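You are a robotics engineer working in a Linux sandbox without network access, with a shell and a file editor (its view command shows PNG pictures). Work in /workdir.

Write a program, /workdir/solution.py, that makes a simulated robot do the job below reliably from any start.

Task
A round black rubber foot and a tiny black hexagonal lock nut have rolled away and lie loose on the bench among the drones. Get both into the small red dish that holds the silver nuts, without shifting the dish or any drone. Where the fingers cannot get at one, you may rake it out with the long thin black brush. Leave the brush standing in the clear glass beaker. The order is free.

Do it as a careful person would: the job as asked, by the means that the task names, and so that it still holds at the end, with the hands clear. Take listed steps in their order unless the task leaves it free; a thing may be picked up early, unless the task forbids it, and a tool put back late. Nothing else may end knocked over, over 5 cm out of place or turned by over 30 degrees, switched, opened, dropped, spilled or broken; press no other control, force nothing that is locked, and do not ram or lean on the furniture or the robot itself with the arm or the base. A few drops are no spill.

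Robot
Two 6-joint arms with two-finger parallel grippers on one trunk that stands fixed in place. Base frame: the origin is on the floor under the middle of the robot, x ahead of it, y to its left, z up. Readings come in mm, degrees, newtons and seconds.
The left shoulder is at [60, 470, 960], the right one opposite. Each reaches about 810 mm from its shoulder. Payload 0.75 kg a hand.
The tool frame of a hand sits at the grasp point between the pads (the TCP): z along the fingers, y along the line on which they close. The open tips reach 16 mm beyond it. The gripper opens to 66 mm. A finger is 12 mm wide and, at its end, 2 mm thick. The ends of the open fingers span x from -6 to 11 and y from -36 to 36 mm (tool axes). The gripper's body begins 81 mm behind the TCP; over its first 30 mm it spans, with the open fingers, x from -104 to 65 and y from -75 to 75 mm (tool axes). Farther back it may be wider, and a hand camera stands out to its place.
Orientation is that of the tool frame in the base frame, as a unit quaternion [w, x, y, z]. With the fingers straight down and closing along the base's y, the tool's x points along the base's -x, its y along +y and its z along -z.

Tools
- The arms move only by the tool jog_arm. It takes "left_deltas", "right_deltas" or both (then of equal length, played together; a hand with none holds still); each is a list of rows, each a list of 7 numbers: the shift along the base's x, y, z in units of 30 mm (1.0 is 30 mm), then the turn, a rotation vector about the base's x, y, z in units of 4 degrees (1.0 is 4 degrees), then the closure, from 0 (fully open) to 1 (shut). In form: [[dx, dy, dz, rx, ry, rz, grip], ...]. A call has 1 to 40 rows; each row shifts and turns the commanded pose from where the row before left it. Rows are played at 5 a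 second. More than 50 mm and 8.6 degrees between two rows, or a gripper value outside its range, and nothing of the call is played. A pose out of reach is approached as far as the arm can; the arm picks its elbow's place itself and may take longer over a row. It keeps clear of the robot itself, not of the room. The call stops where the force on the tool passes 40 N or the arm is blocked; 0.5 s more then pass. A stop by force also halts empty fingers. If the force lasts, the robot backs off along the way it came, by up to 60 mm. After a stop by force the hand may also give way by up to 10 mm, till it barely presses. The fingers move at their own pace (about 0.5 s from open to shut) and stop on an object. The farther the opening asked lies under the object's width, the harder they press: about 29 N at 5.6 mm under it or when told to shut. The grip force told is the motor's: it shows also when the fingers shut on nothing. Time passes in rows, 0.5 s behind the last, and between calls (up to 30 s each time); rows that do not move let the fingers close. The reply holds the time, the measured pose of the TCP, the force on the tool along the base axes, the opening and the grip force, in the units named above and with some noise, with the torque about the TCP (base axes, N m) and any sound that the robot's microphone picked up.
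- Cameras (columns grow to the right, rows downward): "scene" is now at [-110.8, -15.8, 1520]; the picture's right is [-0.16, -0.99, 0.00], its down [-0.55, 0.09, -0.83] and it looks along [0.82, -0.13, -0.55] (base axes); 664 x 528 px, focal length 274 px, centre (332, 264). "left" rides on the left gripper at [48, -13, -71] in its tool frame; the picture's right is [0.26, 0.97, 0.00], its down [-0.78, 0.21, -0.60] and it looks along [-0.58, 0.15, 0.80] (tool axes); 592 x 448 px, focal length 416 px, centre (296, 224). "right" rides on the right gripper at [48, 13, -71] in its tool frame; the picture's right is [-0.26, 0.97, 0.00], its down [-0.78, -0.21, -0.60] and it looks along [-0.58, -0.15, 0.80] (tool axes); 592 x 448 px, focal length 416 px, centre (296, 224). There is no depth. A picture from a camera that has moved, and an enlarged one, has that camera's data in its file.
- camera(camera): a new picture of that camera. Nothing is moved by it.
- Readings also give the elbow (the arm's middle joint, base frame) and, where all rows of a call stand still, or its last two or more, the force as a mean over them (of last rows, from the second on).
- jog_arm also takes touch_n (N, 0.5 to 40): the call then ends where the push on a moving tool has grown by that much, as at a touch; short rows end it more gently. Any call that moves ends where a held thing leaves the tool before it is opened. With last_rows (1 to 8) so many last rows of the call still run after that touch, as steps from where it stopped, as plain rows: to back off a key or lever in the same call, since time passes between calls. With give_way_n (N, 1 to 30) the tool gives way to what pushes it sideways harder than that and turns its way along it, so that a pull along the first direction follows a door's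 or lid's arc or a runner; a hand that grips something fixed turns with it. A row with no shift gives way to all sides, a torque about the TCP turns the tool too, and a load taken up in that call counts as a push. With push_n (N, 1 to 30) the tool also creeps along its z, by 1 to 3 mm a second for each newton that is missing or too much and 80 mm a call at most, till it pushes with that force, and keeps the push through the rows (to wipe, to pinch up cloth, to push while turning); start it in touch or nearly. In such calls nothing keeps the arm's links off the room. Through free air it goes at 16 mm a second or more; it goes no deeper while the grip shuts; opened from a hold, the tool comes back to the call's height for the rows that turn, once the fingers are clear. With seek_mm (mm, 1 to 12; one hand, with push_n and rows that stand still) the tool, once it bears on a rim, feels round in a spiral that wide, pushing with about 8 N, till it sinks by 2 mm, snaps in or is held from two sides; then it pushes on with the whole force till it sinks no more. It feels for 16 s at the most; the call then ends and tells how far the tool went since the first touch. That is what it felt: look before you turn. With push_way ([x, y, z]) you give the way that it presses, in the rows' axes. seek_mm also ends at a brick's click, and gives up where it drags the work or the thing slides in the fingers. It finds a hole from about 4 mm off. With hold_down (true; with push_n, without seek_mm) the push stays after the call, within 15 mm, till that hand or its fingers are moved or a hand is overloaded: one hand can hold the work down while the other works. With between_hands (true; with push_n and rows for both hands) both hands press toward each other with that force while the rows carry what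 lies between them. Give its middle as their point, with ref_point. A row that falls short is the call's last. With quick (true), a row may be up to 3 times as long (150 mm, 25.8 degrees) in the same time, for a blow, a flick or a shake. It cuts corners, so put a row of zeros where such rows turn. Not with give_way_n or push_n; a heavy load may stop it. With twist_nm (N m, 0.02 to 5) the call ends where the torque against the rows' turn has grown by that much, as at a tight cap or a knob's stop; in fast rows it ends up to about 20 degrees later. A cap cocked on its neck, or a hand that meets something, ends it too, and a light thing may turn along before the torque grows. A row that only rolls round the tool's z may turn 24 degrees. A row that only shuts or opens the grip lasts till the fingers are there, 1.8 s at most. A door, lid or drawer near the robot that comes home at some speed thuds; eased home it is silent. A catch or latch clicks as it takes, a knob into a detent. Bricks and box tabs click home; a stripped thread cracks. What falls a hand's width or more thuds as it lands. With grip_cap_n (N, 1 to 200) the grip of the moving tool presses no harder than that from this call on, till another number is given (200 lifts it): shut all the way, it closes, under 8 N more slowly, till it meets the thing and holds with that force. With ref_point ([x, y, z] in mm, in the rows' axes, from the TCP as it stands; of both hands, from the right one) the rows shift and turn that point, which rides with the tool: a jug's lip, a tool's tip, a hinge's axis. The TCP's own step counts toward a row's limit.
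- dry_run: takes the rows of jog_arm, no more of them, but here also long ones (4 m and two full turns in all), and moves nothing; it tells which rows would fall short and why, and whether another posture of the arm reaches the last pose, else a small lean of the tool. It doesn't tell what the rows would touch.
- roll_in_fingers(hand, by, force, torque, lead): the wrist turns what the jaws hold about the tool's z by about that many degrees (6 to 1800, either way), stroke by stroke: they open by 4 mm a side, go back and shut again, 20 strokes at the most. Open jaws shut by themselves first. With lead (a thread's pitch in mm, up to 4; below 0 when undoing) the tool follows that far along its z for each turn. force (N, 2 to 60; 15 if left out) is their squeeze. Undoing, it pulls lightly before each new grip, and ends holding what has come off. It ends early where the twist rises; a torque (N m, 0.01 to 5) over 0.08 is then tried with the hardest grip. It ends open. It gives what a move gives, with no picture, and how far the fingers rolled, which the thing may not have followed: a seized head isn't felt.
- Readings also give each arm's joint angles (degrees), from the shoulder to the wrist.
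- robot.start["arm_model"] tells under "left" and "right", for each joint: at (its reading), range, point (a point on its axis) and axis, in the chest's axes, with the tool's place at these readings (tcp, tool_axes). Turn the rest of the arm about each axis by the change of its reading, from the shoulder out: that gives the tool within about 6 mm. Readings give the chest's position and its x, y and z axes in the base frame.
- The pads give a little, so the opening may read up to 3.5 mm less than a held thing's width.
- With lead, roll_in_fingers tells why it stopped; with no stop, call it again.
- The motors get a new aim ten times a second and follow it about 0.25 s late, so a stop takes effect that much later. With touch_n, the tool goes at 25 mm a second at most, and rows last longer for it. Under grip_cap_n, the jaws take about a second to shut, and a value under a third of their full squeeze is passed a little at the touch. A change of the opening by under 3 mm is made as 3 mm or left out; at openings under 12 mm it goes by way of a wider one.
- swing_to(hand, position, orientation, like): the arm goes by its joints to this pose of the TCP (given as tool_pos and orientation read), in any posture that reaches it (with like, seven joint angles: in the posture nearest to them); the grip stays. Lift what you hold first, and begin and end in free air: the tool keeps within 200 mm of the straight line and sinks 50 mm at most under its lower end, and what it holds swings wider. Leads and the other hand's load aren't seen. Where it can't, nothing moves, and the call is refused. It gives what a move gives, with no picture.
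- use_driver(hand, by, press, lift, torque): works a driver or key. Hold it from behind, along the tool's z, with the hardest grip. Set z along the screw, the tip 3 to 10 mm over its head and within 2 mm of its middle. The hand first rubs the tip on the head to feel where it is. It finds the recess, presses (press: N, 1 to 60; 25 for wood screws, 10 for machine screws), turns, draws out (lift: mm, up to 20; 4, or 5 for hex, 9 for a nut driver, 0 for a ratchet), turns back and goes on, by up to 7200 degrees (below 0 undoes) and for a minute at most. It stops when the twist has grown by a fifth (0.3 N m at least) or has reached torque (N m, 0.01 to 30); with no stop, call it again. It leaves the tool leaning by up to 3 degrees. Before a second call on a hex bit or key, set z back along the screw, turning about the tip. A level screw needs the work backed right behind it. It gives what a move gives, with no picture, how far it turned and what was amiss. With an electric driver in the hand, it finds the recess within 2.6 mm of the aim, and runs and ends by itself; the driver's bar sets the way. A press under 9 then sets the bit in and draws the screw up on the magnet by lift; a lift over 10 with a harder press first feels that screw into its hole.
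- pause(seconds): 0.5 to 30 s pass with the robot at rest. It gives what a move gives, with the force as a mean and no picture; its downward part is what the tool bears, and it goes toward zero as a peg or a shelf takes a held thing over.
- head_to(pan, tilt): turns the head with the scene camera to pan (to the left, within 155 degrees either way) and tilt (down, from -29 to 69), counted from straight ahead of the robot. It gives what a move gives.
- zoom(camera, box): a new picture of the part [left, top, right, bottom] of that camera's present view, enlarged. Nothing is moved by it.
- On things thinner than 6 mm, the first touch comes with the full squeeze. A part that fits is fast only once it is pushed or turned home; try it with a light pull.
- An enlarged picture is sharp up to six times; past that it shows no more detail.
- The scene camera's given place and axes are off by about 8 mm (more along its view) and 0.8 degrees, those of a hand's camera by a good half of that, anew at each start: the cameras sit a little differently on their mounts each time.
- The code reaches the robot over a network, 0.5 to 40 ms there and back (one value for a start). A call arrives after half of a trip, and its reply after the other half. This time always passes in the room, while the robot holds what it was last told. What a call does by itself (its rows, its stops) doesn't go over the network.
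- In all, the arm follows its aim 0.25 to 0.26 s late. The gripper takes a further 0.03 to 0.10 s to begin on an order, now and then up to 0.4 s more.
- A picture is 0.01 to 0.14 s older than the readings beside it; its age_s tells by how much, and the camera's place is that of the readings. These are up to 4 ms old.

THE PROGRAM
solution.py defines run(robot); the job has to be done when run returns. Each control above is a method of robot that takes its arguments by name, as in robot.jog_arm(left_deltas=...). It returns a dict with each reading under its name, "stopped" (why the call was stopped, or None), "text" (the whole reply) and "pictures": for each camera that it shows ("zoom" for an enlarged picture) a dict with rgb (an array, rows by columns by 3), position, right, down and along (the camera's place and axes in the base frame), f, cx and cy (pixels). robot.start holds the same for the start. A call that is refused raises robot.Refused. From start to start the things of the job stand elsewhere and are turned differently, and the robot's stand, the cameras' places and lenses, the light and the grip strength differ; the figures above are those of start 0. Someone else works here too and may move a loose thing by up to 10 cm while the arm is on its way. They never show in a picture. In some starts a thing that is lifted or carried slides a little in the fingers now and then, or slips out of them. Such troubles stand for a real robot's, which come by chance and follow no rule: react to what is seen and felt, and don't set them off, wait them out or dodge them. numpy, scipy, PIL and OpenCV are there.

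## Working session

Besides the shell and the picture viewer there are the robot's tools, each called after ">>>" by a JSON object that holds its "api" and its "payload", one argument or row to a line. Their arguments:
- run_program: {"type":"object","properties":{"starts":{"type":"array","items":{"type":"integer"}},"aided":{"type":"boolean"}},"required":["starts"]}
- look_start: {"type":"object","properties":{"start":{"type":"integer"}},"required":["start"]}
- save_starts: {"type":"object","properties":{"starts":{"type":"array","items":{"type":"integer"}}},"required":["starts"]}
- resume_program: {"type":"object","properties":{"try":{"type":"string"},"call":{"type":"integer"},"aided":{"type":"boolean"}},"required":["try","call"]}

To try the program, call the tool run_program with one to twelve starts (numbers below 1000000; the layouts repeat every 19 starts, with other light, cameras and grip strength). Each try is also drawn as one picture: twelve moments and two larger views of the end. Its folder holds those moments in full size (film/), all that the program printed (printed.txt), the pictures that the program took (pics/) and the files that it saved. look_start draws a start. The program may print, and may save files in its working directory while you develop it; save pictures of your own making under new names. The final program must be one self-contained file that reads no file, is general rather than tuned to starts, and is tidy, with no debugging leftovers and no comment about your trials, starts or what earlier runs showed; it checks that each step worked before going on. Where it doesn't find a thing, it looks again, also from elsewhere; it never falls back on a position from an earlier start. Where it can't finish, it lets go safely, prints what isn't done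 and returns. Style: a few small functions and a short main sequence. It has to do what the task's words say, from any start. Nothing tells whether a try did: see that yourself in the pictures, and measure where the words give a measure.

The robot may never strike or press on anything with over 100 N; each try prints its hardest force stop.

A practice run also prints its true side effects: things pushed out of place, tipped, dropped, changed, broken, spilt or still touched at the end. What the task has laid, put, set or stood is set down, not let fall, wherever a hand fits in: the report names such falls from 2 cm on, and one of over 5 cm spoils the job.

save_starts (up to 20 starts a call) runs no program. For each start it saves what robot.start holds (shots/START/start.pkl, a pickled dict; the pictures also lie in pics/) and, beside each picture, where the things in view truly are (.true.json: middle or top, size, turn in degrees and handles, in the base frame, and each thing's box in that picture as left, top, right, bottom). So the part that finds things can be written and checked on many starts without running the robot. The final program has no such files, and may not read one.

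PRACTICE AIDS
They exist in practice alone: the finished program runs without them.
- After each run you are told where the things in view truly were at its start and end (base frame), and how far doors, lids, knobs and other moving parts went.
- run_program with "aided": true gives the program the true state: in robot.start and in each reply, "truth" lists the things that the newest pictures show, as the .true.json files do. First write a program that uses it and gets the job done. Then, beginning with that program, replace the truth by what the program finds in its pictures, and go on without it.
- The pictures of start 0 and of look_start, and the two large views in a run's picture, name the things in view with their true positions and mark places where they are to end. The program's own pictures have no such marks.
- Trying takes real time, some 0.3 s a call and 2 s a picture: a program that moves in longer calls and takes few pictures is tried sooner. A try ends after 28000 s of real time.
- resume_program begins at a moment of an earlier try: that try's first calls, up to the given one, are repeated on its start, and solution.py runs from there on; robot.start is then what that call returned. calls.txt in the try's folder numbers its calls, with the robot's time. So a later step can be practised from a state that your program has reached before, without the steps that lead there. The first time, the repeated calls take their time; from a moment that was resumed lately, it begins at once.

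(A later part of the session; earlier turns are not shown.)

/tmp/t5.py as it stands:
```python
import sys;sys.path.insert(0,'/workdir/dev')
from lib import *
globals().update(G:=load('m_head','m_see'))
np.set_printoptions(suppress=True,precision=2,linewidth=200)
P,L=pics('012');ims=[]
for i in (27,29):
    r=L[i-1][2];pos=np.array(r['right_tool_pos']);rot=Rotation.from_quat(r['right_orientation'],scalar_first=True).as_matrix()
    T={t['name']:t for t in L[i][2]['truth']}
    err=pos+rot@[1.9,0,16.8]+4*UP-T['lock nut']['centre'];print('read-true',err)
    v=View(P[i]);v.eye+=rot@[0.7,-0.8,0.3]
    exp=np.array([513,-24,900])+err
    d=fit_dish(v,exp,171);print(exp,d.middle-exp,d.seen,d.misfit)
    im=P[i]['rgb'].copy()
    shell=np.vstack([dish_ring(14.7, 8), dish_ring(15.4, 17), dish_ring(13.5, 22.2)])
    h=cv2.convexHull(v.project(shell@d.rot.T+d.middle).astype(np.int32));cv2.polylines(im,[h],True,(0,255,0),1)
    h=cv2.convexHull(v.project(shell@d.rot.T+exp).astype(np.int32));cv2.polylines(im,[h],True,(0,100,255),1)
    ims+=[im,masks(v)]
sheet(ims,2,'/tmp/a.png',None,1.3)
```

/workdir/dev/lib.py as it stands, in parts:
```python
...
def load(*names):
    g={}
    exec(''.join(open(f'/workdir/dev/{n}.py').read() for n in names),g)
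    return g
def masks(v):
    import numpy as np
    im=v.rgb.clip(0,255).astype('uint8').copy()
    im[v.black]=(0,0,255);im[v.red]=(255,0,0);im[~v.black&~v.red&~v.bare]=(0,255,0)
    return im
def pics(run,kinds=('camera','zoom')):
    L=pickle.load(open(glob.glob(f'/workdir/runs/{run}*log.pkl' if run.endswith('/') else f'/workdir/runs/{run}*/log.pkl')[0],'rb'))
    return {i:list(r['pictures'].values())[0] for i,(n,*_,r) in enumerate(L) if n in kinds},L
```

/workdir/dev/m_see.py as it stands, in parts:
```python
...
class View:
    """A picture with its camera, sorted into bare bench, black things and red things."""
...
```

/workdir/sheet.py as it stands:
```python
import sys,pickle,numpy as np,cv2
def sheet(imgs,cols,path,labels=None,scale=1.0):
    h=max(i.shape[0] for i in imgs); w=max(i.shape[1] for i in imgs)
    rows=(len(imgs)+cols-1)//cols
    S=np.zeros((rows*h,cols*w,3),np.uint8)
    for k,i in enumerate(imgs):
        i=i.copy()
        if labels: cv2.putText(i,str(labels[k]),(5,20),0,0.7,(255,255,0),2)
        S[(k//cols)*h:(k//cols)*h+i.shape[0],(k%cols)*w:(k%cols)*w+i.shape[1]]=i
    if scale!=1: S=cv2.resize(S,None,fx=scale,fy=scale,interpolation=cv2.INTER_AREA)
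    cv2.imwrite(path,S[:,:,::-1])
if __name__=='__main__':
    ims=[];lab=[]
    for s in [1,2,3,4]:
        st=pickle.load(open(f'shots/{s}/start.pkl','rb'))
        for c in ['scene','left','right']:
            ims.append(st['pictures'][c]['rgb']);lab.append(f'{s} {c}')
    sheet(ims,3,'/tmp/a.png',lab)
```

```bash
cd /workdir/dev; cat t7.py lib.py show.py t5.py t4.py ed.py build.sh brief.sh; ls ../runs | tr '\n' ' '
```

```text
# dish fits while holding
from lib import *
G=load('m_head','m_see','m_arm','m_job');globals().update(G)
import re,glob
np.set_printoptions(suppress=True,precision=1,linewidth=200)
for run in sys.argv[1:]:
    P,L=pics(run);txt=open(glob.glob(f'/workdir/runs/{run}dev.txt')[0]).read()
    for m in re.finditer(r'\[(\d+) \d+\] dish (.*)',txt):
        k=int(m[1]);T={q['name']:q for e in L[:k+1] for q in (e[2] or {}).get('truth') or []};d=T['nut dish']
        v=View(P[k]);side=L[k][1]['camera'];r=[e[2] for e in L[:k] if e[2] and 'right_tool_pos' in e[2]][-1]
        mt=[x for x in re.findall(r'\[(\d+) \d+\] mount .*\[(.*)\]',txt) if int(x[0])<k][-1][1]
        v.eye=r[side+'_tool_pos']+Rotation.from_quat(r[side+'_orientation'],scalar_first=True).as_matrix()@np.array(mt.split(),float)
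        mid=np.array([*d['centre'][:2],901.]);out=[]
        for G['BESIDE'] in (0,0.3,0.4):
            f=fit_dish(v,mid+[5,-5,0],d['yaw']+3);out.append('%s %d %d'%(f.middle-mid,f.seen,f.misfit))
        print(run[3:],k,round(r[side+'_opening']),*out,sep=' | ')
import pickle,glob,json,sys
sys.path.insert(0,'/workdir')
from sheet import sheet
def load(*names):
    g={}
    exec(''.join(open(f'/workdir/dev/{n}.py').read() for n in names),g)
    return g
def masks(v):
    import numpy as np
    im=v.rgb.clip(0,255).astype('uint8').copy()
    im[v.black]=(0,0,255);im[v.red]=(255,0,0);im[~v.black&~v.red&~v.bare]=(0,255,0)
    return im
def pics(run,kinds=('camera','zoom')):
    L=pickle.load(open(glob.glob(f'/workdir/runs/{run}*log.pkl' if run.endswith('/') else f'/workdir/runs/{run}*/log.pkl')[0],'rb'))
    return {i:list(r['pictures'].values())[0] for i,(n,*_,r) in enumerate(L) if n in kinds},L
import sys;sys.path.insert(0,'/workdir/dev')
from lib import *
globals().update(load('m_head','m_see'))
P,L=pics(sys.argv[1]);ks=[int(k) for k in sys.argv[3:]];mode=sys.argv[2]
ims=[P[k]['rgb'] for k in ks] if 'r' in mode else []
if 'm' in mode: ims+=[masks(View(P[k])) for k in ks]
sheet(ims,min(len(ks),4 if len(ks)!=6 else 3),'/tmp/a.png',ks*2,0.8)
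from lib import *
G=load('m_head','m_see','m_arm','m_job');globals().update(G)
from t4 import hv
np.set_printoptions(suppress=True,precision=0,linewidth=200)
names={NUT:'lock nut',FOOT:'rubber foot',BRUSH:'flux brush'}
res={}
crops=[]
for run in sys.argv[1:]:
    P,L=pics(run);T={}
    for k,e in enumerate(L):
        for q in (e[2] or {}).get('truth') or []: T[q['name']]=q
        if e[0]!='camera': continue
        side=e[1]['camera']
        if side=='scene': v=hv(L,k)[1]
        else:
            r=[e[2] for e in L[:k] if e[2] and 'right_tool_pos' in e[2]][-1]
            if r[side+'_opening']<60: continue
            v=View(P[k])
        for t in THINGS:
            for s in find(v,t):
                d=np.linalg.norm((s.place-T[names[t]]['centre'])[:2]);ok=d<(75 if t is BRUSH else 35)
                sc=round(100*match_lump(v,t,s.place,8)[1]) if t is not BRUSH else 0
                res.setdefault((t.name,side=='scene',bool(ok)),[]).append(sc)
                if not ok:
                    u,w=v.project(s.place).astype(int);im=cv2.copyMakeBorder(v.rgb.clip(0,255).astype('uint8'),80,80,80,80,0)[w:w+160,u:u+160];crops.append((im,f'{t.name[0]}{sc} {k}'))
for k in sorted(res): print(k,sorted(res[k]))
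sheet([c[0] for c in crops],10,'/tmp/a.png',[c[1] for c in crops],1.0)
from lib import *
G=load('m_head','m_see','m_arm','m_job');globals().update(G)
def hv(L,k):
    it=iter(L[k:k+4])
    class R:
        camera=staticmethod(lambda **kw:next(it)[2]); zoom=camera
    return head_view(R)
if __name__=='__main__':
    ims=[]
    P,L=pics('018_start4/');v=View(P[143]);ims+=[P[143]['rgb'],masks(v)]
    w,v=hv(L,6);u,t=v.project(np.array([695,271,903.])).astype(int);c=lambda im:cv2.resize(im[max(t-60,0):max(t-60,0)+150,u-100:u+100],(592,448));ims+=[c(v.rgb.clip(0,255).astype('uint8')),c(masks(v))]
    P,L=pics('018_start2/');w,v=hv(L,162);u,t=v.project(np.array([447,262,995.])).astype(int);c=lambda im:im[max(t-200,0):max(t-200,0)+448,u-296:u+296];ims+=[c(v.rgb.clip(0,255).astype('uint8')),c(masks(v))]
    for k in (168,220,195): ims+=[P[k]['rgb'],masks(View(P[k]))]
    sheet(ims,4,'/tmp/a.png',None,0.8)
def sub(f,a,b):
    f='/workdir/dev/'+f;s=open(f).read(); assert s.count(a)==1,(f,a,s.count(a)); open(f,'w').write(s.replace(a,b))
def between(f,a,b,new):
    f='/workdir/dev/'+f;s=open(f).read(); i=s.index(a); j=s.index(b,i+1) if b else len(s); open(f,'w').write(s[:i]+new+s[j:])
cd /workdir; cat dev/m_head.py dev/m_see.py dev/m_arm.py dev/m_job.py ${1:+dev/$1.py} dev/spy.py > solution.py; python -m py_compile solution.py
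# usage: brief.sh N pattern  (last N runs)
cd /workdir
for d in $(ls -d runs/* | tail -$1); do echo "== $d"; grep -E "${2:-Trouble|gripped|left \(|released|done|Error}" $d/dev.txt | cut -c1-${3:-170}; done
002_start0 003_start0 004_start0 004_start2 005_start2 007_start0 007_start1 007_start10 007_start3 007_start4 007_start5 007_start6 007_start7 007_start8 007_start9 008_start0 009_start0 010_start0 011_start0 012_start0 013_start0 014_start0 015_start3 016_start0 017_start1 017_start2 017_start4 017_start5 018_start1 018_start2 018_start4 019_start4 019_start5 019_start7 019_start8 020_start10 020_start11 020_start12 020_start8 020_start9 
```

```bash
cd /workdir; cat runs/020_start12/dev.txt | cut -c1-220
```

```text
[10 8] contents s(23,-16) s(1,-18) s(-23,-14) s(-20,12) s(3,18) s(30,16)
[10 8] bench: beaker [430. 165. 995.] dish [434.9 -22.6] sights [[[357.0, -324.0]], [[331.0, -218.0]], [[331.0, 89.0]]] placed ['s']
[10 8] plan 15.5 right (0, -90, 10)
[13 14] mount [ 42.3  17.2 -67.2] 72 [ 42.3  17.2 -67.2]
[13 14] locate lock nut [([-6.9, 28.7])] ('true', [360.0, -313.0, 904.0], 0, [([-10.3,  17.6])])
[13 14] track [0. 0. 0.] 70
[15 16] mount [ 42.3  16.7 -67.2] 86 [ 42.3  17.2 -67.2]
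[15 16] track [ 1.5 -6.5  0. ] 70
[24 26] touch [-0.5 -0.5 -0.5  1.4  3.3] [3.2, 2.7, 17.7]
[26 27] mount [ 42.8  16.7 -67. ] 77 [ 42.3  17.2 -67.2]
[26 27] track [ 3.5 -4.5  0. ] 61
[26 27] level 901.4 off [4.6 0.6 1.2]
[31 33] mount [ 42.8  16.7 -67. ] 76 [ 42.3  17.2 -67.2]
[31 33] track [0.5 0.  0. ] 56
[31 33] level 901.4 off [-1.1  0.6  1. ]
[32 36] soft 9.2 [ 0.9 -1.3 -1.1]
[33 37] gripped 8.8 901.4 [-1.7, -1.1, 6.5]
[34 39] lifted 8.2 base [ 4.  -0.  16.6]
[34 39] spot [-11.  -4.   0.] cost,more,swing,clear,room [ 0.3 10.  -5.   3.3 10.1]
[36 44] dish [ 2.  -4.7  1.6] twist [ 0.3  2.2 -4.2] seen 164 53.9 ('true', [444.0, -12.0, 911.0], 0, [([-8.5,  3. ])])
   STOP jog_arm stopped in row 3 (right hand): the held thing left the tool; the commanded pose is now the measured one
Trouble: the right arm stopped: stopped in row 3 (right hand): the held thing left the tool; the commanded pose is now the measured one
[46 54] contents s(23,-16) s(-20,12) s(1,-18) s(-23,-14) s(30,16) s(3,18)
[46 54] bench: beaker [430. 165. 995.] dish [435.  -22.6] sights [[[375.0, -49.0]], [[331.0, -218.0]], [[331.0, 89.0]]] placed ['s']
[46 54] plan 18.9 right (0, 0, 10)
[49 60] mount [ 42.3  16.7 -67.2] 89 [ 42.3  16.7 -67.2]
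[49 60] locate lock nut [([-2.9, 23.2])] ('true', [381.0, -37.0, 904.0], 98, [([-8.7, 11.6])])
[49 60] track [0. 0. 0.] 76
[51 63] mount [ 42.3  16.7 -67.2] 82 [ 42.3  16.7 -67.2]
[51 63] track [ 2.  -5.5  0. ] 68
[60 73] touch [-0.4  0.6 -0.5  1.4  3.4] [8.2, 12.4, 18.0]
[62 74] mount [ 43.4  17.2 -70.1] 65 [ 42.3  16.7 -67.2]
[62 74] track [ 2.  -2.5  0. ] 69
[62 74] level 902.6 off [-2.3 -3.   1.2]
[69 81] mount [ 43.4  17.2 -70.1] 72 [ 42.3  16.7 -67.2]
[69 81] track [0. 0. 0.] 73
[69 81] level 902.6 off [ 0.1  0.8 -1.1]
[70 84] soft 9.2 [ 1.1 -0.3  0.4]
[71 85] gripped 8.5 902.6 [5.2, 7.1, -0.2]
[72 87] lifted 8.5 base [ 3.1  0.  18. ]
[72 87] spot [-11.  -3.   0.] cost,more,swing,clear,room [-1.7 10.   5.   3.5 10.8]
[74 88] dish [ 9.9  2.1 -0. ] twist [ 0.5  0.1 -3.9] seen 132 55.4 ('true', [450.0, -9.0, 911.0], 0, [([-4.9,  3.2])])
[76 90] dish [ 2.7 -4.2  2.1] twist [ 1.   1.6 -3.1] seen 189 67.1 ('true', [450.0, -9.0, 911.0], 0, [([-6.2,  1.9])])
[79 94] above [ 0.1 -0.3  5.1] 8.5 ('err', ([-5.7, -0.3]), 'z', 908.0, 'tilt', 81, 'dish', [450.0, -9.0])
[84 98] touch [0.  1.2 0.1 0.5 2.8] [17.0, 20.3, 3.1]
[85 100] down [-0.9 -1.3 -1.9] ('err', ([-6.9, -0.9]), 'z', 901.0, 'tilt', 81, 'dish', [450.0, -9.0])
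[87 102] left ('err', ([-6.3,  0.7]), 'z', 901.0, 'tilt', 98, 'dish', [449.0, -9.0])
[95 109] contents l(-17,-3) s(24,-16) s(31,16) s(1,-18) s(-24,-14) s(3,18) s(-23,15)
[95 109] bench: beaker [430. 165. 995.] dish [439.7 -19.2] sights [[], [[331.0, -218.0]], [[330.0, 89.0]]] placed ['s', 'l']
[95 109] plan 3.3 right (10, 0, 10)
[98 113] mount [ 42.3  17.2 -67.2] 87 [ 42.3  16.7 -67.2]
[98 113] locate rubber foot [] ('true', [335.0, -207.0, 911.0], 0, [])
Trouble: the rubber foot is not where it was seen
[106 118] contents l(-17,-3) s(24,-16) s(31,16) s(3,18) s(1,-18) s(-24,-14) s(-23,14)
[106 118] bench: beaker [430. 165. 995.] dish [439.7 -19.2] sights [[], [], [[330.0, 89.0]]] placed ['s', 'l']
[108 122] mount [ 42.3  17.2 -67.2] 87 [ 42.3  16.7 -67.2]
[109 122] contents l(-16,-3) l(-29,-16) s(0,-17) s(3,19) s(-23,15) s(30,17) s(23,-15)
[109 122] bench: beaker [430. 165. 995.] dish [439.7 -19.2] sights [[], [], [[330.0, 89.0]]] placed ['s', 'l']
[111 124] mount [ 42.3  16.7 -67.2] 88 [ 42.3  16.7 -67.2]
[112 124] contents l(-16,-3) l(-29,-16) s(-22,15) s(3,19) s(0,-17) s(24,-15) s(30,17) s(-23,-13)
[112 124] bench: beaker [430. 165. 995.] dish [439.7 -19.2] sights [[], [], [[330.0, 89.0]]] placed ['s', 'l']
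[114 128] mount [ 42.3  17.2 -67.2] 81 [ 42.3  16.7 -67.2]
[114 128] bench: beaker [430. 165. 995.] dish [439.7 -19.2] sights [[], [], [[330.0, 89.0]]] placed ['s', 'l']
[116 131] mount [ 42.3  17.2 -67.2] 87 [ 42.3  16.7 -67.2]
[116 131] bench: beaker [430. 165. 995.] dish [439.7 -19.2] sights [[], [], [[330.0, 89.0]]] placed ['s', 'l']
[118 133] mount [ 42.3  17.2 -67.2] 80 [ 42.3  16.7 -67.2]
[118 133] bench: beaker [430. 165. 995.] dish [439.7 -19.2] sights [[], [], [[330.0, 89.0]]] placed ['s', 'l']
[122 141] mount [ 54.7 -11.2 -74.6] 94 [ 54.7 -11.2 -74.6]
[123 141] contents l(-17,-4) s(1,-18) s(25,-17) s(-23,-15) s(31,15) s(-23,14) s(3,18)
[123 141] bench: beaker [430. 165. 995.] dish [439.7 -19.2] sights [[], [], [[330.0, 89.0], [347.0, 96.0]]] placed ['s', 'l']
[125 143] mount [ 54.7 -11.2 -74.6] 94 [ 54.7 -11.2 -74.6]
[126 143] contents l(-18,-4) s(1,-18) s(-23,14) s(3,18) s(31,15) s(24,-17) s(-23,-15)
[126 143] bench: beaker [430. 165. 995.] dish [439.7 -19.2] sights [[], [], [[330.0, 89.0], [347.0, 96.0]]] placed ['s', 'l']
[128 146] mount [ 54.7 -11.2 -74.6] 94 [ 54.7 -11.2 -74.6]
[128 146] bench: beaker [430. 165. 995.] dish [439.7 -19.2] sights [[], [], [[330.0, 89.0], [347.0, 96.0]]] placed ['s', 'l']
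[130 149] mount [ 54.7 -11.2 -74.6] 93 [ 54.7 -11.2 -74.6]
[130 149] bench: beaker [430. 165. 995.] dish [439.7 -19.2] sights [[], [], [[330.0, 89.0], [347.0, 96.0]]] placed ['s', 'l']
[132 151] mount [ 54.7 -11.2 -74.6] 94 [ 54.7 -11.2 -74.6]
[132 151] bench: beaker [430. 165. 995.] dish [439.7 -19.2] sights [[], [], [[330.0, 89.0], [347.0, 96.0]]] placed ['s', 'l']
Trouble: the rubber foot or its goal is nowhere in sight
[139 156] contents l(-17,-3) s(24,-16) s(31,16) s(1,-18) s(-24,-14) s(3,18) s(-23,15)
[139 156] bench: beaker [430. 165. 995.] dish [439.7 -19.2] sights [[], [[331.0, -218.0]], [[330.0, 89.0]]] placed ['s', 'l']
[139 156] plan 3.3 right (10, 0, 10)
[142 160] mount [ 42.3  16.7 -67.2] 89 [ 42.3  16.7 -67.2]
[142 160] locate rubber foot [([-1.8, 26.2])] ('true', [335.0, -207.0, 911.0], 0, [([-5.7, 15.4])])
[142 160] track [0. 0. 0.] 62
[144 163] mount [ 42.3  16.7 -67.2] 90 [ 42.3  16.7 -67.2]
[144 163] track [ 0. -8.  0.] 62
[151 171] touch [0.3 0.5 2.4 4.4] [0.1, -0.2, 17.5]
[153 172] mount [ 42.3  16.7 -67.2] 77 [ 42.3  16.7 -67.2]
[153 172] track [ 2.  -3.5  0. ] 77
[153 172] level 903.8 off [-2.3 -2.8  8.9]
[158 178] mount [ 42.3  16.7 -67.2] 90 [ 42.3  16.7 -67.2]
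[158 178] track [0.  0.5 0. ] 82
[158 178] level 903.8 off [ 0.3  0.5 -0.1]
[159 181] soft 22.8 [-1.2 -2.  -2.7]
[160 182] gripped 21.1 903.8 [-4.0, -3.5, 2.8]
[161 183] lifted 21.1 base [ 2.   0.  23.2]
[161 183] spot [12.  0.  0.] cost,more,swing,clear,room [ 6.  10.  30.   1.6 14.5]
[163 186] dish [10.1 -0.7  8.4] twist [ 1.9  0.4 -2.8] seen 138 48.4 ('true', [449.0, -9.0, 911.0], 0, [([-1. ,  3.4])])
[165 187] dish [  0.8   8.8 -19.2] twist [-0.3  0.5 -2.9] seen 120 98.9 ('true', [449.0, -9.0, 911.0], 0, [([-3.3, 10.9])])
Trouble: the dish is not where it was seen
[175 199] touch [-0.2 -0.1  0.2  0.2  0.4  2.1  4.1] [1.4, 2.5, 17.0]
[185 207] contents l(-16,-4) s(1,-18) s(24,-16) s(-24,-14) s(31,16) s(3,18) s(-23,15)
[185 207] bench: beaker [430. 165. 995.] dish [439.7 -19.2] sights [[], [[330.0, -218.0]], [[330.0, 89.0]]] placed ['s', 'l']
[185 207] plan 18.7 left ((-59.49198935573932), 30, 0, -20)
[188 213] mount [ 53.   -9.2 -68.7] 66 [ 54.7 -11.2 -74.6]
[188 213] locate brush [([11.3, 11.2])] ('true', [347.0, 52.0, 906.0], 90, [([-5.2, 47.8])])
[190 216] mount [ 55.1 -11.7 -74.4] 93 [ 54.7 -11.2 -74.6]
[190 216] locate brush [([-3.5, -6.7])] ('true', [347.0, 52.0, 906.0], 90, [([-8.7, 41.1])])
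[200 227] touch [0.5 0.6 0.9 0.2 0.9 2.8] [3.9, -2.3, 11.2]
[201 228] level 898.9 off [-0.3 -0.8  1.2]
[206 233] level 898.9 off [-0.2 -1.6  0.7]
[207 236] soft 6.5 [ 2.5  0.1 -1.8]
[208 237] gripped 5.8 898.9 [4.5, -3.9, 8.0]
[209 240] lifted 5.8 base [22.4 -0.   6.4]
[212 248] beaker [430. 165. 995.] end [ 435.2  153.8 1024.6] expected [ 430.1  165.3 1022.4] 5.8 ('brush-beaker', ([ -8., -17., 164.]), [1028.0, 1194.0], 'tilt', 93, 'beaker', [442.0, 179.0, 947.0], 0)
[214 249] beaker [430. 165. 995.] end [ 428.5  163.9 1022.5] expected [ 428.9  163.9 1022.9] 5.8 ('brush-beaker', ([-14.,  -7., 163.]), [1027.0, 1193.0], 'tilt', 93, 'beaker', [442.0, 179.0, 947.0], 0)
[225 262] touch [0.1 0.2 0.7 1.  0.4 0.3 0.5 1.3 1.1 2.9] [2.4, 1.4, 7.5]
[226 262] floor ('brush-beaker', ([-7., -5., 39.]), [904.0, 1069.0], 'tilt', 92, 'beaker', [442.0, 179.0, 947.0], 0)
[227 265] leaned ('brush-beaker', ([  1., -19.,  39.]), [904.0, 1069.0], 'tilt', 92, 'beaker', [442.0, 178.0, 947.0], 0)
[229 268] released ('brush-beaker', ([  0., -21.,  30.]), [901.0, 1054.0], 'tilt', 83, 'beaker', [442.0, 178.0, 947.0], 0)
[237 274] contents l(-17,-3) s(24,-16) s(31,16) s(1,-18) s(3,18) s(-23,-14) s(-23,14)
[237 274] bench: beaker [430. 165. 995.] dish [439.6 -19.2] sights [[], [[330.0, -218.0]], []] placed ['s', 'l']
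[237 274] plan 3.3 right (10, 0, 10)
[240 279] mount [ 42.3  17.2 -67.2] 87 [ 42.3  16.7 -67.2]
[240 279] locate rubber foot [] ('true', [334.0, -207.0, 911.0], 0, [])
Trouble: the rubber foot is not where it was seen
[248 284] contents l(-17,-3) s(1,-18) s(24,-16) s(-24,-14) s(31,16) s(3,18) s(-23,15)
[248 284] bench: beaker [430. 165. 995.] dish [439.6 -19.2] sights [[], [], []] placed ['b', 's', 'l']
[250 288] mount [ 42.8  16.7 -67. ] 89 [ 42.3  16.7 -67.2]
[251 288] contents l(-16,-4) l(-28,-15) l(-4,-20) s(31,17) s(3,18) s(24,-16) s(-22,14)
[251 288] bench: beaker [430. 165. 995.] dish [439.6 -19.2] sights [[], [], []] placed ['b', 's', 'l']
[253 290] mount [ 42.3  16.7 -67.2] 89 [ 42.3  16.7 -67.2]
[254 290] contents l(-16,-3) l(-27,-15) s(-22,15) s(3,19) s(1,-17) s(23,-15) s(30,17)
[254 290] bench: beaker [430. 165. 995.] dish [439.6 -19.2] sights [[], [], []] placed ['b', 's', 'l']
[256 293] mount [ 42.3  17.2 -67.2] 79 [ 42.3  16.7 -67.2]
[256 293] bench: beaker [430. 165. 995.] dish [439.6 -19.2] sights [[], [], []] placed ['b', 's', 'l']
[258 296] mount [ 42.3  17.2 -67.2] 85 [ 42.3  16.7 -67.2]
[258 296] bench: beaker [430. 165. 995.] dish [439.6 -19.2] sights [[], [], []] placed ['b', 's', 'l']
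[260 299] mount [ 42.3  16.7 -67.2] 79 [ 42.3  16.7 -67.2]
[260 299] bench: beaker [430. 165. 995.] dish [439.6 -19.2] sights [[], [], []] placed ['b', 's', 'l']
[264 306] mount [ 55.1 -11.2 -74.4] 92 [ 54.7 -11.2 -74.6]
[265 306] contents l(-19,-3) s(25,-17) s(3,18) s(1,-18) s(31,15) s(-23,14) s(-23,-15)
[265 306] bench: beaker [430. 165. 995.] dish [439.6 -19.2] sights [[], [], []] placed ['b', 's', 'l']
[267 309] mount [ 54.7 -11.2 -74.6] 94 [ 54.7 -11.2 -74.6]
[268 309] contents l(-18,-2) s(1,-18) s(24,-17) s(-23,-15) s(-23,14) s(31,15) s(3,18)
[268 309] bench: beaker [430. 165. 995.] dish [439.6 -19.2] sights [[], [], []] placed ['b', 's', 'l']
[270 312] mount [ 54.7 -11.2 -74.6] 91 [ 54.7 -11.2 -74.6]
[270 312] bench: beaker [430. 165. 995.] dish [439.6 -19.2] sights [[], [], []] placed ['b', 's', 'l']
[272 315] mount [ 54.7 -11.2 -74.6] 92 [ 54.7 -11.2 -74.6]
[272 315] bench: beaker [430. 165. 995.] dish [439.6 -19.2] sights [[], [], []] placed ['b', 's', 'l']
[274 317] mount [ 54.7 -11.2 -74.6] 88 [ 54.7 -11.2 -74.6]
[274 317] bench: beaker [430. 165. 995.] dish [439.6 -19.2] sights [[], [], [[514.0, 82.0]]] placed ['b', 's', 'l']
Trouble: the rubber foot or its goal is nowhere in sight
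[281 322] contents l(-17,-3) s(24,-16) s(31,16) s(3,18) s(1,-18) s(-23,14) s(-23,-15)
[281 322] bench: beaker [430. 165. 995.] dish [439.6 -19.2] sights [[], [[330.0, -218.0]], []] placed ['b', 's', 'l']
[281 322] plan 3.3 right (10, 0, 10)
[284 326] mount [ 42.3  16.7 -67.2] 89 [ 42.3  16.7 -67.2]
[284 326] locate rubber foot [([-2.1, 26.1])] ('true', [334.0, -207.0, 911.0], 0, [([-6. , 15.3])])
[284 326] track [0. 0. 0.] 61
[286 329] mount [ 42.3  16.7 -67.2] 90 [ 42.3  16.7 -67.2]
[286 329] track [ 1. -8.  0.] 65
[293 337] touch [-0.5  0.   1.9  3.8] [-1.0, 0.8, 19.2]
[295 338] mount [ 42.3  17.2 -67.2] 83 [ 42.3  16.7 -67.2]
[295 338] track [ 2.  -3.5  0. ] 81
[295 338] level 903.8 off [-2.8 -2.5  9. ]
[301 344] mount [ 42.3  16.7 -67.2] 89 [ 42.3  16.7 -67.2]
[301 344] track [-0.5  1.   0. ] 84
[301 344] level 903.8 off [0.  0.8 0.2]
[302 348] soft 22.8 [ 1.3 -2.  -1.9]
[303 349] gripped 20.7 903.8 [-2.1, -3.0, 3.4]
[304 351] lifted 20.7 base [ 4.3  0.  23.6]
[304 351] spot [15.  2.  0.] cost,more,swing,clear,room [ 6.3 15.  45.   3.8 14.5]
[306 354] dish [  1.4  28.6 -25.5] twist [-0.   0.5 -2.8] seen 76 75.4 ('true', [449.0, -9.0, 911.0], 0, [([-9.5, 33.2])])
Trouble: the dish is not where it was seen
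[312 362] touch [-0.2  1.2  3.1] [3.4, 2.6, 15.3]
[322 370] contents l(-17,-3) s(24,-16) s(31,16) s(3,18) s(1,-18) s(-23,14) s(-23,-15)
[322 370] bench: beaker [430. 165. 995.] dish [439.6 -19.2] sights [[], [[333.0, -219.0]], []] placed ['b', 's', 'l']
Not done: rubber foot
```

```bash
cd /workdir/dev; cat replay.py calls.py exp.py; python t7.py 014_start0/ 016_start0/ 018_start1/ 018_start2/ 019_start4/ 019_start5/ 019_start7/ 020_start8/ 020_start9/ 020_start10/ 020_start11/ 020_start12/ 2>&1 | cut -c1-150
```

```text
"""Replays a log's replies to the present solution.py as long as the kinds of calls agree."""
import sys,os;sys.path.insert(0,'/workdir/dev')
from lib import *
P,L=pics(sys.argv[1]);calls=[e for e in L[1:] if e[2] is not None]
class R:
    start=L[0][2];i=0
    class Refused(Exception):pass
    def __getattr__(s,n):
        def f(**kw):
            j=s.i
            while j<len(calls) and calls[j][0]!=n and calls[j][0]=='jog_arm': j+=1
            if j<len(calls) and calls[j][0]==n: s.i=j+1;return calls[j][2]
            if n=='jog_arm': return [c for c in calls[:s.i] if c[0] in('jog_arm','swing_to')][-1][2]
            raise SystemExit(f'log differs at {s.i}: {n}')
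        return f
os.makedirs('/tmp/rp',exist_ok=True);os.chdir('/tmp/rp');g={};exec(compile(open('/workdir/solution.py').read(),'solution.py','exec'),g)
try: g['run'](R())
finally: print(open('dev.txt').read())
import sys;sys.path.insert(0,'/workdir/dev')
from lib import *
import numpy as np
np.set_printoptions(suppress=True,precision=1,linewidth=200)
P,L=pics(sys.argv[1]);side=sys.argv[2]
for i in range(int(sys.argv[3]),int(sys.argv[4])+1):
    n,kw,r=L[i]
    if r and 'clock' in r:
        d=np.array(kw.get(side+'_deltas',[[0]*7]))
        T={t['name']:(t['centre'],t['tilt']) for t in r.get('truth') or [] if t['name'] in sys.argv[5:]}
        print(i,n,len(d),d[:,:3].sum(0)*30,round(r['clock'],1),r[side+'_tool_pos'],'F',r[side+'_wrist_force'],'o',r[side+'_opening'],r[side+'_finger_force'],T,(r['stopped'] or '')[:90])

def run(robot):
    hands = [Hand(robot, side) for side in ("left", "right")]
    for hand in hands: hand.park()
    robot.head_to(pan=0, tilt=47)
    bench = Bench(robot); thing=NUT
    place=bench.sights[NUT][0].place
    hand, rot = plan_lump(hands, bench, thing, place)
    pos = first_look(grasp_pose(thing, place, rot), rot)
    hand.travel(np.r_[pos[:2], max(pos[2], RIM + 100)], rot)
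    hand.line(pos, rot, 25)
    place, rot = locate(hand, thing, place, rot, 50)
    hand.grip = 1 - (thing.width + GAP) / FULL_OPEN
    hand.line(grasp_pose(thing, place, rot) + 45 * rot @ BACK, rot)
    place=track(hand.look(), thing, place, 16)
    pos = grasp_pose(thing, place, rot)
    hand.lower_to(pos + (8 - thing.hover) * UP, rot)
    hand.touch_down()
    place = np.r_[place[:2], hand.tip_height()]
    def nut():
        t=_spy.truth['lock nut'];return t['centre'],t['yaw'],t['tilt'],t['foot_top_z']
    for h in (6,5,4,3,2,1.2):
        place = track(hand.look(), thing, place, 11)
        pos = grasp_pose(thing, place, rot)+(h-1.2)*UP
        hand.line(hand.pos + 8 * UP, rot, 4, free=False)
        hand.lower_to(pos, rot)
        z0=hand.tip_height()-place[2]
        hand.open_to(0, grip_cap_n=6);a=hand.opening;z1=hand.tip_height()-place[2]
        hand.open_to(0, grip_cap_n=200)
        dbg('H',h,np.array([z0,z1,hand.tip_height()-place[2]]),'soft',a,'hard',hand.opening,nut())
        hand.open_to(31)
Traceback (most recent call last):
  File "/workdir/dev/t7.py", line 12, in <module>
    v.eye=r[side+'_tool_pos']+Rotation.from_quat(r[side+'_orientation'],scalar_first=True).as_matrix()@np.array(mt.split(),float)
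                              ~~~~~~~~~~~~~~~~~~~~~~~~~~~~~~~~~~~~~~~~~~~~~~~~~~~~~~~~~~~~~~~~~~~~~~~~^~~~~~~~~~~~~~~~~~~~~~~~~~~
ValueError: matmul: Input operand 1 has a mismatch in its core dimension 0, with gufunc signature (n?,k),(k,m?)->(n?,m?) (size 2 is different from 3)
```

```bash
cd /workdir/dev; python t7.py 018_start1/ 018_start2/ 019_start4/ 019_start5/ 019_start7/ 019_start8/ 020_start8/ 020_start9/ 020_start10/ 020_start11/ 020_start12/ 2>&1 | cut -c1-150
```

```text
_start1/ | 71 | 7 | [ 1.4 -7.  -1.2] 125 23 | [ 1.3 -7.  -1.2] 125 23 | [ 1.3 -7.  -1. ] 125 11
_start1/ | 73 | 7 | [ 0.5 -6.8 -1.1] 163 38 | [ 0.4 -6.8 -0.9] 164 35 | [ 0.4 -6.8 -0.8] 164 20
_start1/ | 177 | 21 | [-0.7 -3.8  2.2] 194 49 | [-0.8 -3.8  2.3] 197 38 | [-0.8 -3.8  2.5] 196 25
_start1/ | 179 | 21 | [-1.6 -4.8  1.5] 151 66 | [-1.7 -4.8  1.6] 153 37 | [-1.7 -4.8  1.7] 154 27
_start2/ | 36 | 9 | [ 0.6 -7.9 -1.8] 214 57 | [ 0.7 -7.8 -1.9] 214 47 | [ 0.6 -7.8 -1.9] 214 31
_start2/ | 38 | 9 | [ 0.5 -6.3 -2. ] 228 73 | [ 0.5 -6.3 -2. ] 228 64 | [ 0.6 -6.4 -1.9] 226 41
_start2/ | 96 | 22 | [-1.4 -7.9 -0.8] 268 56 | [-1.4 -7.9 -0.8] 269 42 | [-1.4 -7.9 -0.8] 269 25
_start2/ | 98 | 22 | [-1.1 -6.1 -1.1] 262 61 | [-1.1 -6.1 -1.1] 262 46 | [-1.1 -6.1 -1.1] 260 24
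_start4/ | 35 | 10 | [-2.   0.3  1.6] 237 56 | [-1.9  0.3  1.5] 233 44 | [-2.   0.3  1.6] 236 18
_start4/ | 37 | 10 | [-1.6  0.8  0.8] 191 61 | [-1.6  0.8  0.8] 192 47 | [-1.6  0.8  0.8] 191 30
_start4/ | 85 | 21 | [-0.3 -0.8  2.2] 250 53 | [-0.3 -0.8  2.2] 253 27 | [-0.3 -0.9  2.3] 251 13
_start4/ | 87 | 21 | [-0.6 -0.8  1.1] 212 66 | [-0.6 -0.8  1.2] 211 35 | [-0.6 -0.8  1.2] 211 16
_start5/ | 36 | 9 | [-4.5  4.1  1.1] 192 52 | [-4.5  4.1  1.1] 131 41 | [-4.6  4.   1.3] 114 13
_start5/ | 38 | 9 | [-4.6  3.6  0.2] 170 59 | [-4.3  3.9  0.1] 98 19 | [-3.6  4.   0.8] 89 10
_start5/ | 80 | 21 | [-0.3  5.6 -0.2] 238 45 | [ 17.6 -17.2 -16.4] 67 34 | [-0.3  5.5 -0.3] 139 10
_start5/ | 82 | 21 | [-0.5  5.3  0.3] 250 52 | [ 12.4 -21.  -15.6] 71 48 | [-0.2  5.4  0.3] 154 12
_start7/ | 35 | 10 | [0.5 0.  2.1] 217 61 | [0.6 0.1 2.1] 217 52 | [0.5 0.1 2.1] 218 26
_start7/ | 37 | 10 | [-0.5 -0.1  1.4] 235 71 | [-0.4 -0.1  1.4] 238 47 | [-0.5 -0.1  1.4] 237 30
_start7/ | 93 | 21 | [-1.9  0.5  1. ] 240 50 | [-1.9  0.5  1. ] 240 18 | [-1.9  0.4  1. ] 174 12
_start7/ | 95 | 21 | [-1.7  0.9  0.6] 248 65 | [-1.7  0.9  0.6] 251 34 | [-1.7  0.8  0.6] 206 18
_start8/ | 36 | 8 | [-1.7  1.2 -3.8] 181 54 | [-1.6  1.1 -3.8] 182 41 | [-1.6  1.  -3.8] 184 25
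_start8/ | 38 | 8 | [-0.8  1.8 -3.9] 188 66 | [-0.9  1.8 -3.8] 191 41 | [-0.8  1.8 -3.8] 191 27
_start8/ | 86 | 8 | [-2.8  1.  -5.7] 182 48 | [-2.7  1.2 -5.8] 185 38 | [-2.7  1.1 -5.7] 124 23
_start8/ | 88 | 8 | [-2.7  2.5 -5.2] 191 67 | [-2.7  2.5 -5.2] 192 46 | [-2.6  2.6 -5.2] 182 33
_start8/ | 148 | 20 | [0.5 0.8 0.3] 212 54 | [0.5 0.8 0.3] 212 36 | [0.4 0.7 0.4] 210 18
_start8/ | 150 | 20 | [-0.3  1.8 -0.7] 226 63 | [-0.3  1.8 -0.7] 218 39 | [-0.3  1.8 -0.7] 227 17
_start8/ | 197 | 16 | [-0.8  3.8  6.7] 181 42 | [-0.7  3.9  6.6] 183 15 | [-0.8  3.7  6.7] 180 8
_start8/ | 199 | 16 | [-0.2  4.4  3.1] 205 91 | [-0.3  4.4  3.1] 202 67 | [-0.3  4.4  3.2] 198 48
_start8/ | 245 | 21 | [ 0.4  0.4 -1.9] 216 47 | [ 0.4  0.4 -1.9] 216 33 | [ 0.4  0.2 -1.7] 212 15
_start8/ | 247 | 21 | [-0.8  1.4 -2.4] 219 65 | [-0.5  1.4 -2.4] 218 47 | [-0.5  1.4 -2.4] 220 25
_start8/ | 346 | 8 | [-1.   0.4 -8.4] 197 45 | [-1.3  0.4 -8.2] 189 34 | [-1.2  0.5 -8.3] 172 24
_start8/ | 348 | 8 | [-1.5  1.6 -6.8] 222 66 | [-1.4  1.5 -6.8] 221 48 | [-1.4  1.6 -6.9] 215 27
_start8/ | 395 | 9 | [-1.7  0.5 -7.5] 188 46 | [-1.8  0.6 -7.4] 188 33 | [-1.8  0.5 -7.3] 153 20
_start8/ | 397 | 9 | [-1.9  1.5 -6.3] 215 63 | [-1.9  1.5 -6.3] 219 44 | [-1.9  1.5 -6.3] 213 27
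_start8/ | 444 | 8 | [-2.2  0.7 -7.1] 187 46 | [-2.2  0.6 -7.1] 185 33 | [-2.2  0.7 -7. ] 115 19
_start8/ | 446 | 8 | [-2.   2.3 -6.2] 196 69 | [-2.1  2.3 -6.1] 195 50 | [-1.9  2.3 -6.2] 189 33
_start8/ | 492 | 20 | [ 0.4 -0.3 -3.1] 213 48 | [ 0.6 -0.5 -3. ] 219 33 | [ 0.5 -0.5 -3. ] 224 15
_start8/ | 494 | 20 | [-0.1  1.2 -3.2] 227 58 | [-0.1  1.2 -3.2] 225 40 | [-0.1  1.2 -3.2] 225 20
_start8/ | 541 | 20 | [-1.   2.1  4.4] 152 40 | [-1.   2.1  4.3] 155 18 | [-1.   2.   4.4] 155 11
_start8/ | 543 | 20 | [-0.9  3.   1.8] 198 62 | [-0.8  3.1  1.7] 200 39 | [-0.8  3.1  1.7] 198 19
_start8/ | 589 | 21 | [ 0.6  0.  -1.7] 226 48 | [ 0.6  0.  -1.7] 225 31 | [ 0.7  0.  -1.6] 217 13
_start8/ | 591 | 21 | [-0.6  1.4 -2.1] 224 67 | [-0.6  1.3 -2.1] 225 49 | [-0.6  1.3 -2.1] 220 24
_start8/ | 48 | 9 | [-2.9 11.2  3.2] 140 58 | [12.  20.6  5.7] 47 26 | [22.2 31.2 -1.7] 37 12
_start8/ | 50 | 9 | [10.9 12.9  6.5] 62 134 | [ 0.8 15.1 15.2] 44 85 | [ 7.1 14.6  8.2] 52 53
_start8/ | 93 | 20 | [-4.6  3.   7. ] 140 41 | [-4.7  2.8  7.2] 141 26 | [-5.1  2.4  7.4] 123 11
_start8/ | 95 | 20 | [-2.2  4.9  2.8] 178 80 | [-3.   4.   3.6] 161 56 | [-4.   3.   4.7] 151 30
_start9/ | 54 | 9 | [-0.5 -3.5  1.5] 192 45 | [-0.7 -4.1  1.8] 160 35 | [-0.8 -4.3  2. ] 101 19
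_start9/ | 56 | 9 | [-1.  -3.7  1.3] 211 58 | [-1.  -3.8  1.4] 166 45 | [-1.  -3.9  1.4] 112 29
_start9/ | 100 | 21 | [-1.5 -4.6  1.5] 171 38 | [-1.7 -4.7  1.8] 134 27 | [-1.7 -4.6  1.7] 123 10
_start9/ | 102 | 21 | [-2.  -3.7  0.9] 231 60 | [-2.1 -3.7  0.9] 191 39 | [-2.1 -3.9  1. ] 132 23
_start10/ | 37 | 9 | [-3.1  2.4  0.3] 199 51 | [0.6 2.9 7. ] 37 37 | [-3.5  2.1  0.8] 83 15
_start10/ | 39 | 9 | [-2.8  1.2  0.3] 214 76 | [-2.8  1.2  0.3] 190 50 | [5.1 4.5 8.2] 51 45
_start10/ | 84 | 21 | [-5.5  3.4 -0. ] 177 28 | [-5.6  3.3  0. ] 84 12 | [-5.4  3.5 -0. ] 66 8
_start10/ | 86 | 21 | [-4.5  2.1 -0.7] 248 62 | [2.6 6.7 1.9] 60 44 | [2.6 6.8 1.7] 61 39
_start11/ | 36 | 8 | [-2.9 -2.3 -5.5] 207 44 | [-2.9 -2.3 -5.5] 209 40 | [-2.9 -2.3 -5.5] 209 28
_start11/ | 38 | 8 | [-2.  -2.2 -5.6] 232 57 | [-2.  -2.3 -5.6] 233 47 | [-2.  -2.3 -5.6] 232 36
_start11/ | 84 | 21 | [-4.6 -2.2 -4.9] 203 47 | [-4.5 -2.1 -5. ] 203 28 | [-4.6 -2.1 -5. ] 202 19
_start11/ | 86 | 21 | [-2.7 -2.5 -4.8] 219 60 | [-2.7 -2.5 -4.7] 221 44 | [-2.7 -2.5 -4.7] 219 24
_start12/ | 36 | 8 | [-8.5  3.   2. ] 166 54 | [-8.4  3.   2. ] 168 45 | [-8.5  3.   2. ] 169 22
_start12/ | 74 | 8 | [-4.7  3.2  1.4] 137 55 | [-4.8  3.2  1.5] 137 52 | [-5.2  3.   2.1] 140 29
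_start12/ | 76 | 8 | [-6.2  2.   3.2] 191 67 | [-6.2  2.   3.1] 198 59 | [-6.2  1.9  3.2] 192 29
_start12/ | 163 | 21 | [-0.9  3.5 11.2] 138 48 | [-0.8  3.5 11.2] 134 45 | [-0.9  3.1 11.6] 134 33
_start12/ | 165 | 21 | [ -3.3  11.1 -10.4] 120 96 | [-1.2  3.6  8.4] 183 72 | [-1.2  3.6  8.4] 184 52
_start12/ | 306 | 19 | [ -9.7  33.8 -23.3] 79 74 | [ -9.2  32.6 -22.3] 67 69 | [  8.3 -19.3 -11.2] 55 43
```

```bash
cd /workdir/dev; cat > /tmp/s.py <<'E'
import sys;sys.path.insert(0,'/workdir/dev')
from lib import *
globals().update(load('m_head','m_see'))
ims=[]
for run,k in (('020_start8/',48),('020_start8/',50),('020_start10/',86),('020_start12/',306)):
    P,L=pics(run);ims+=[P[k]['rgb'],masks(View(P[k]))]
sheet(ims,4,'/tmp/a.png',None,0.7)
E
python /tmp/s.py
```

```text
(no output)
```

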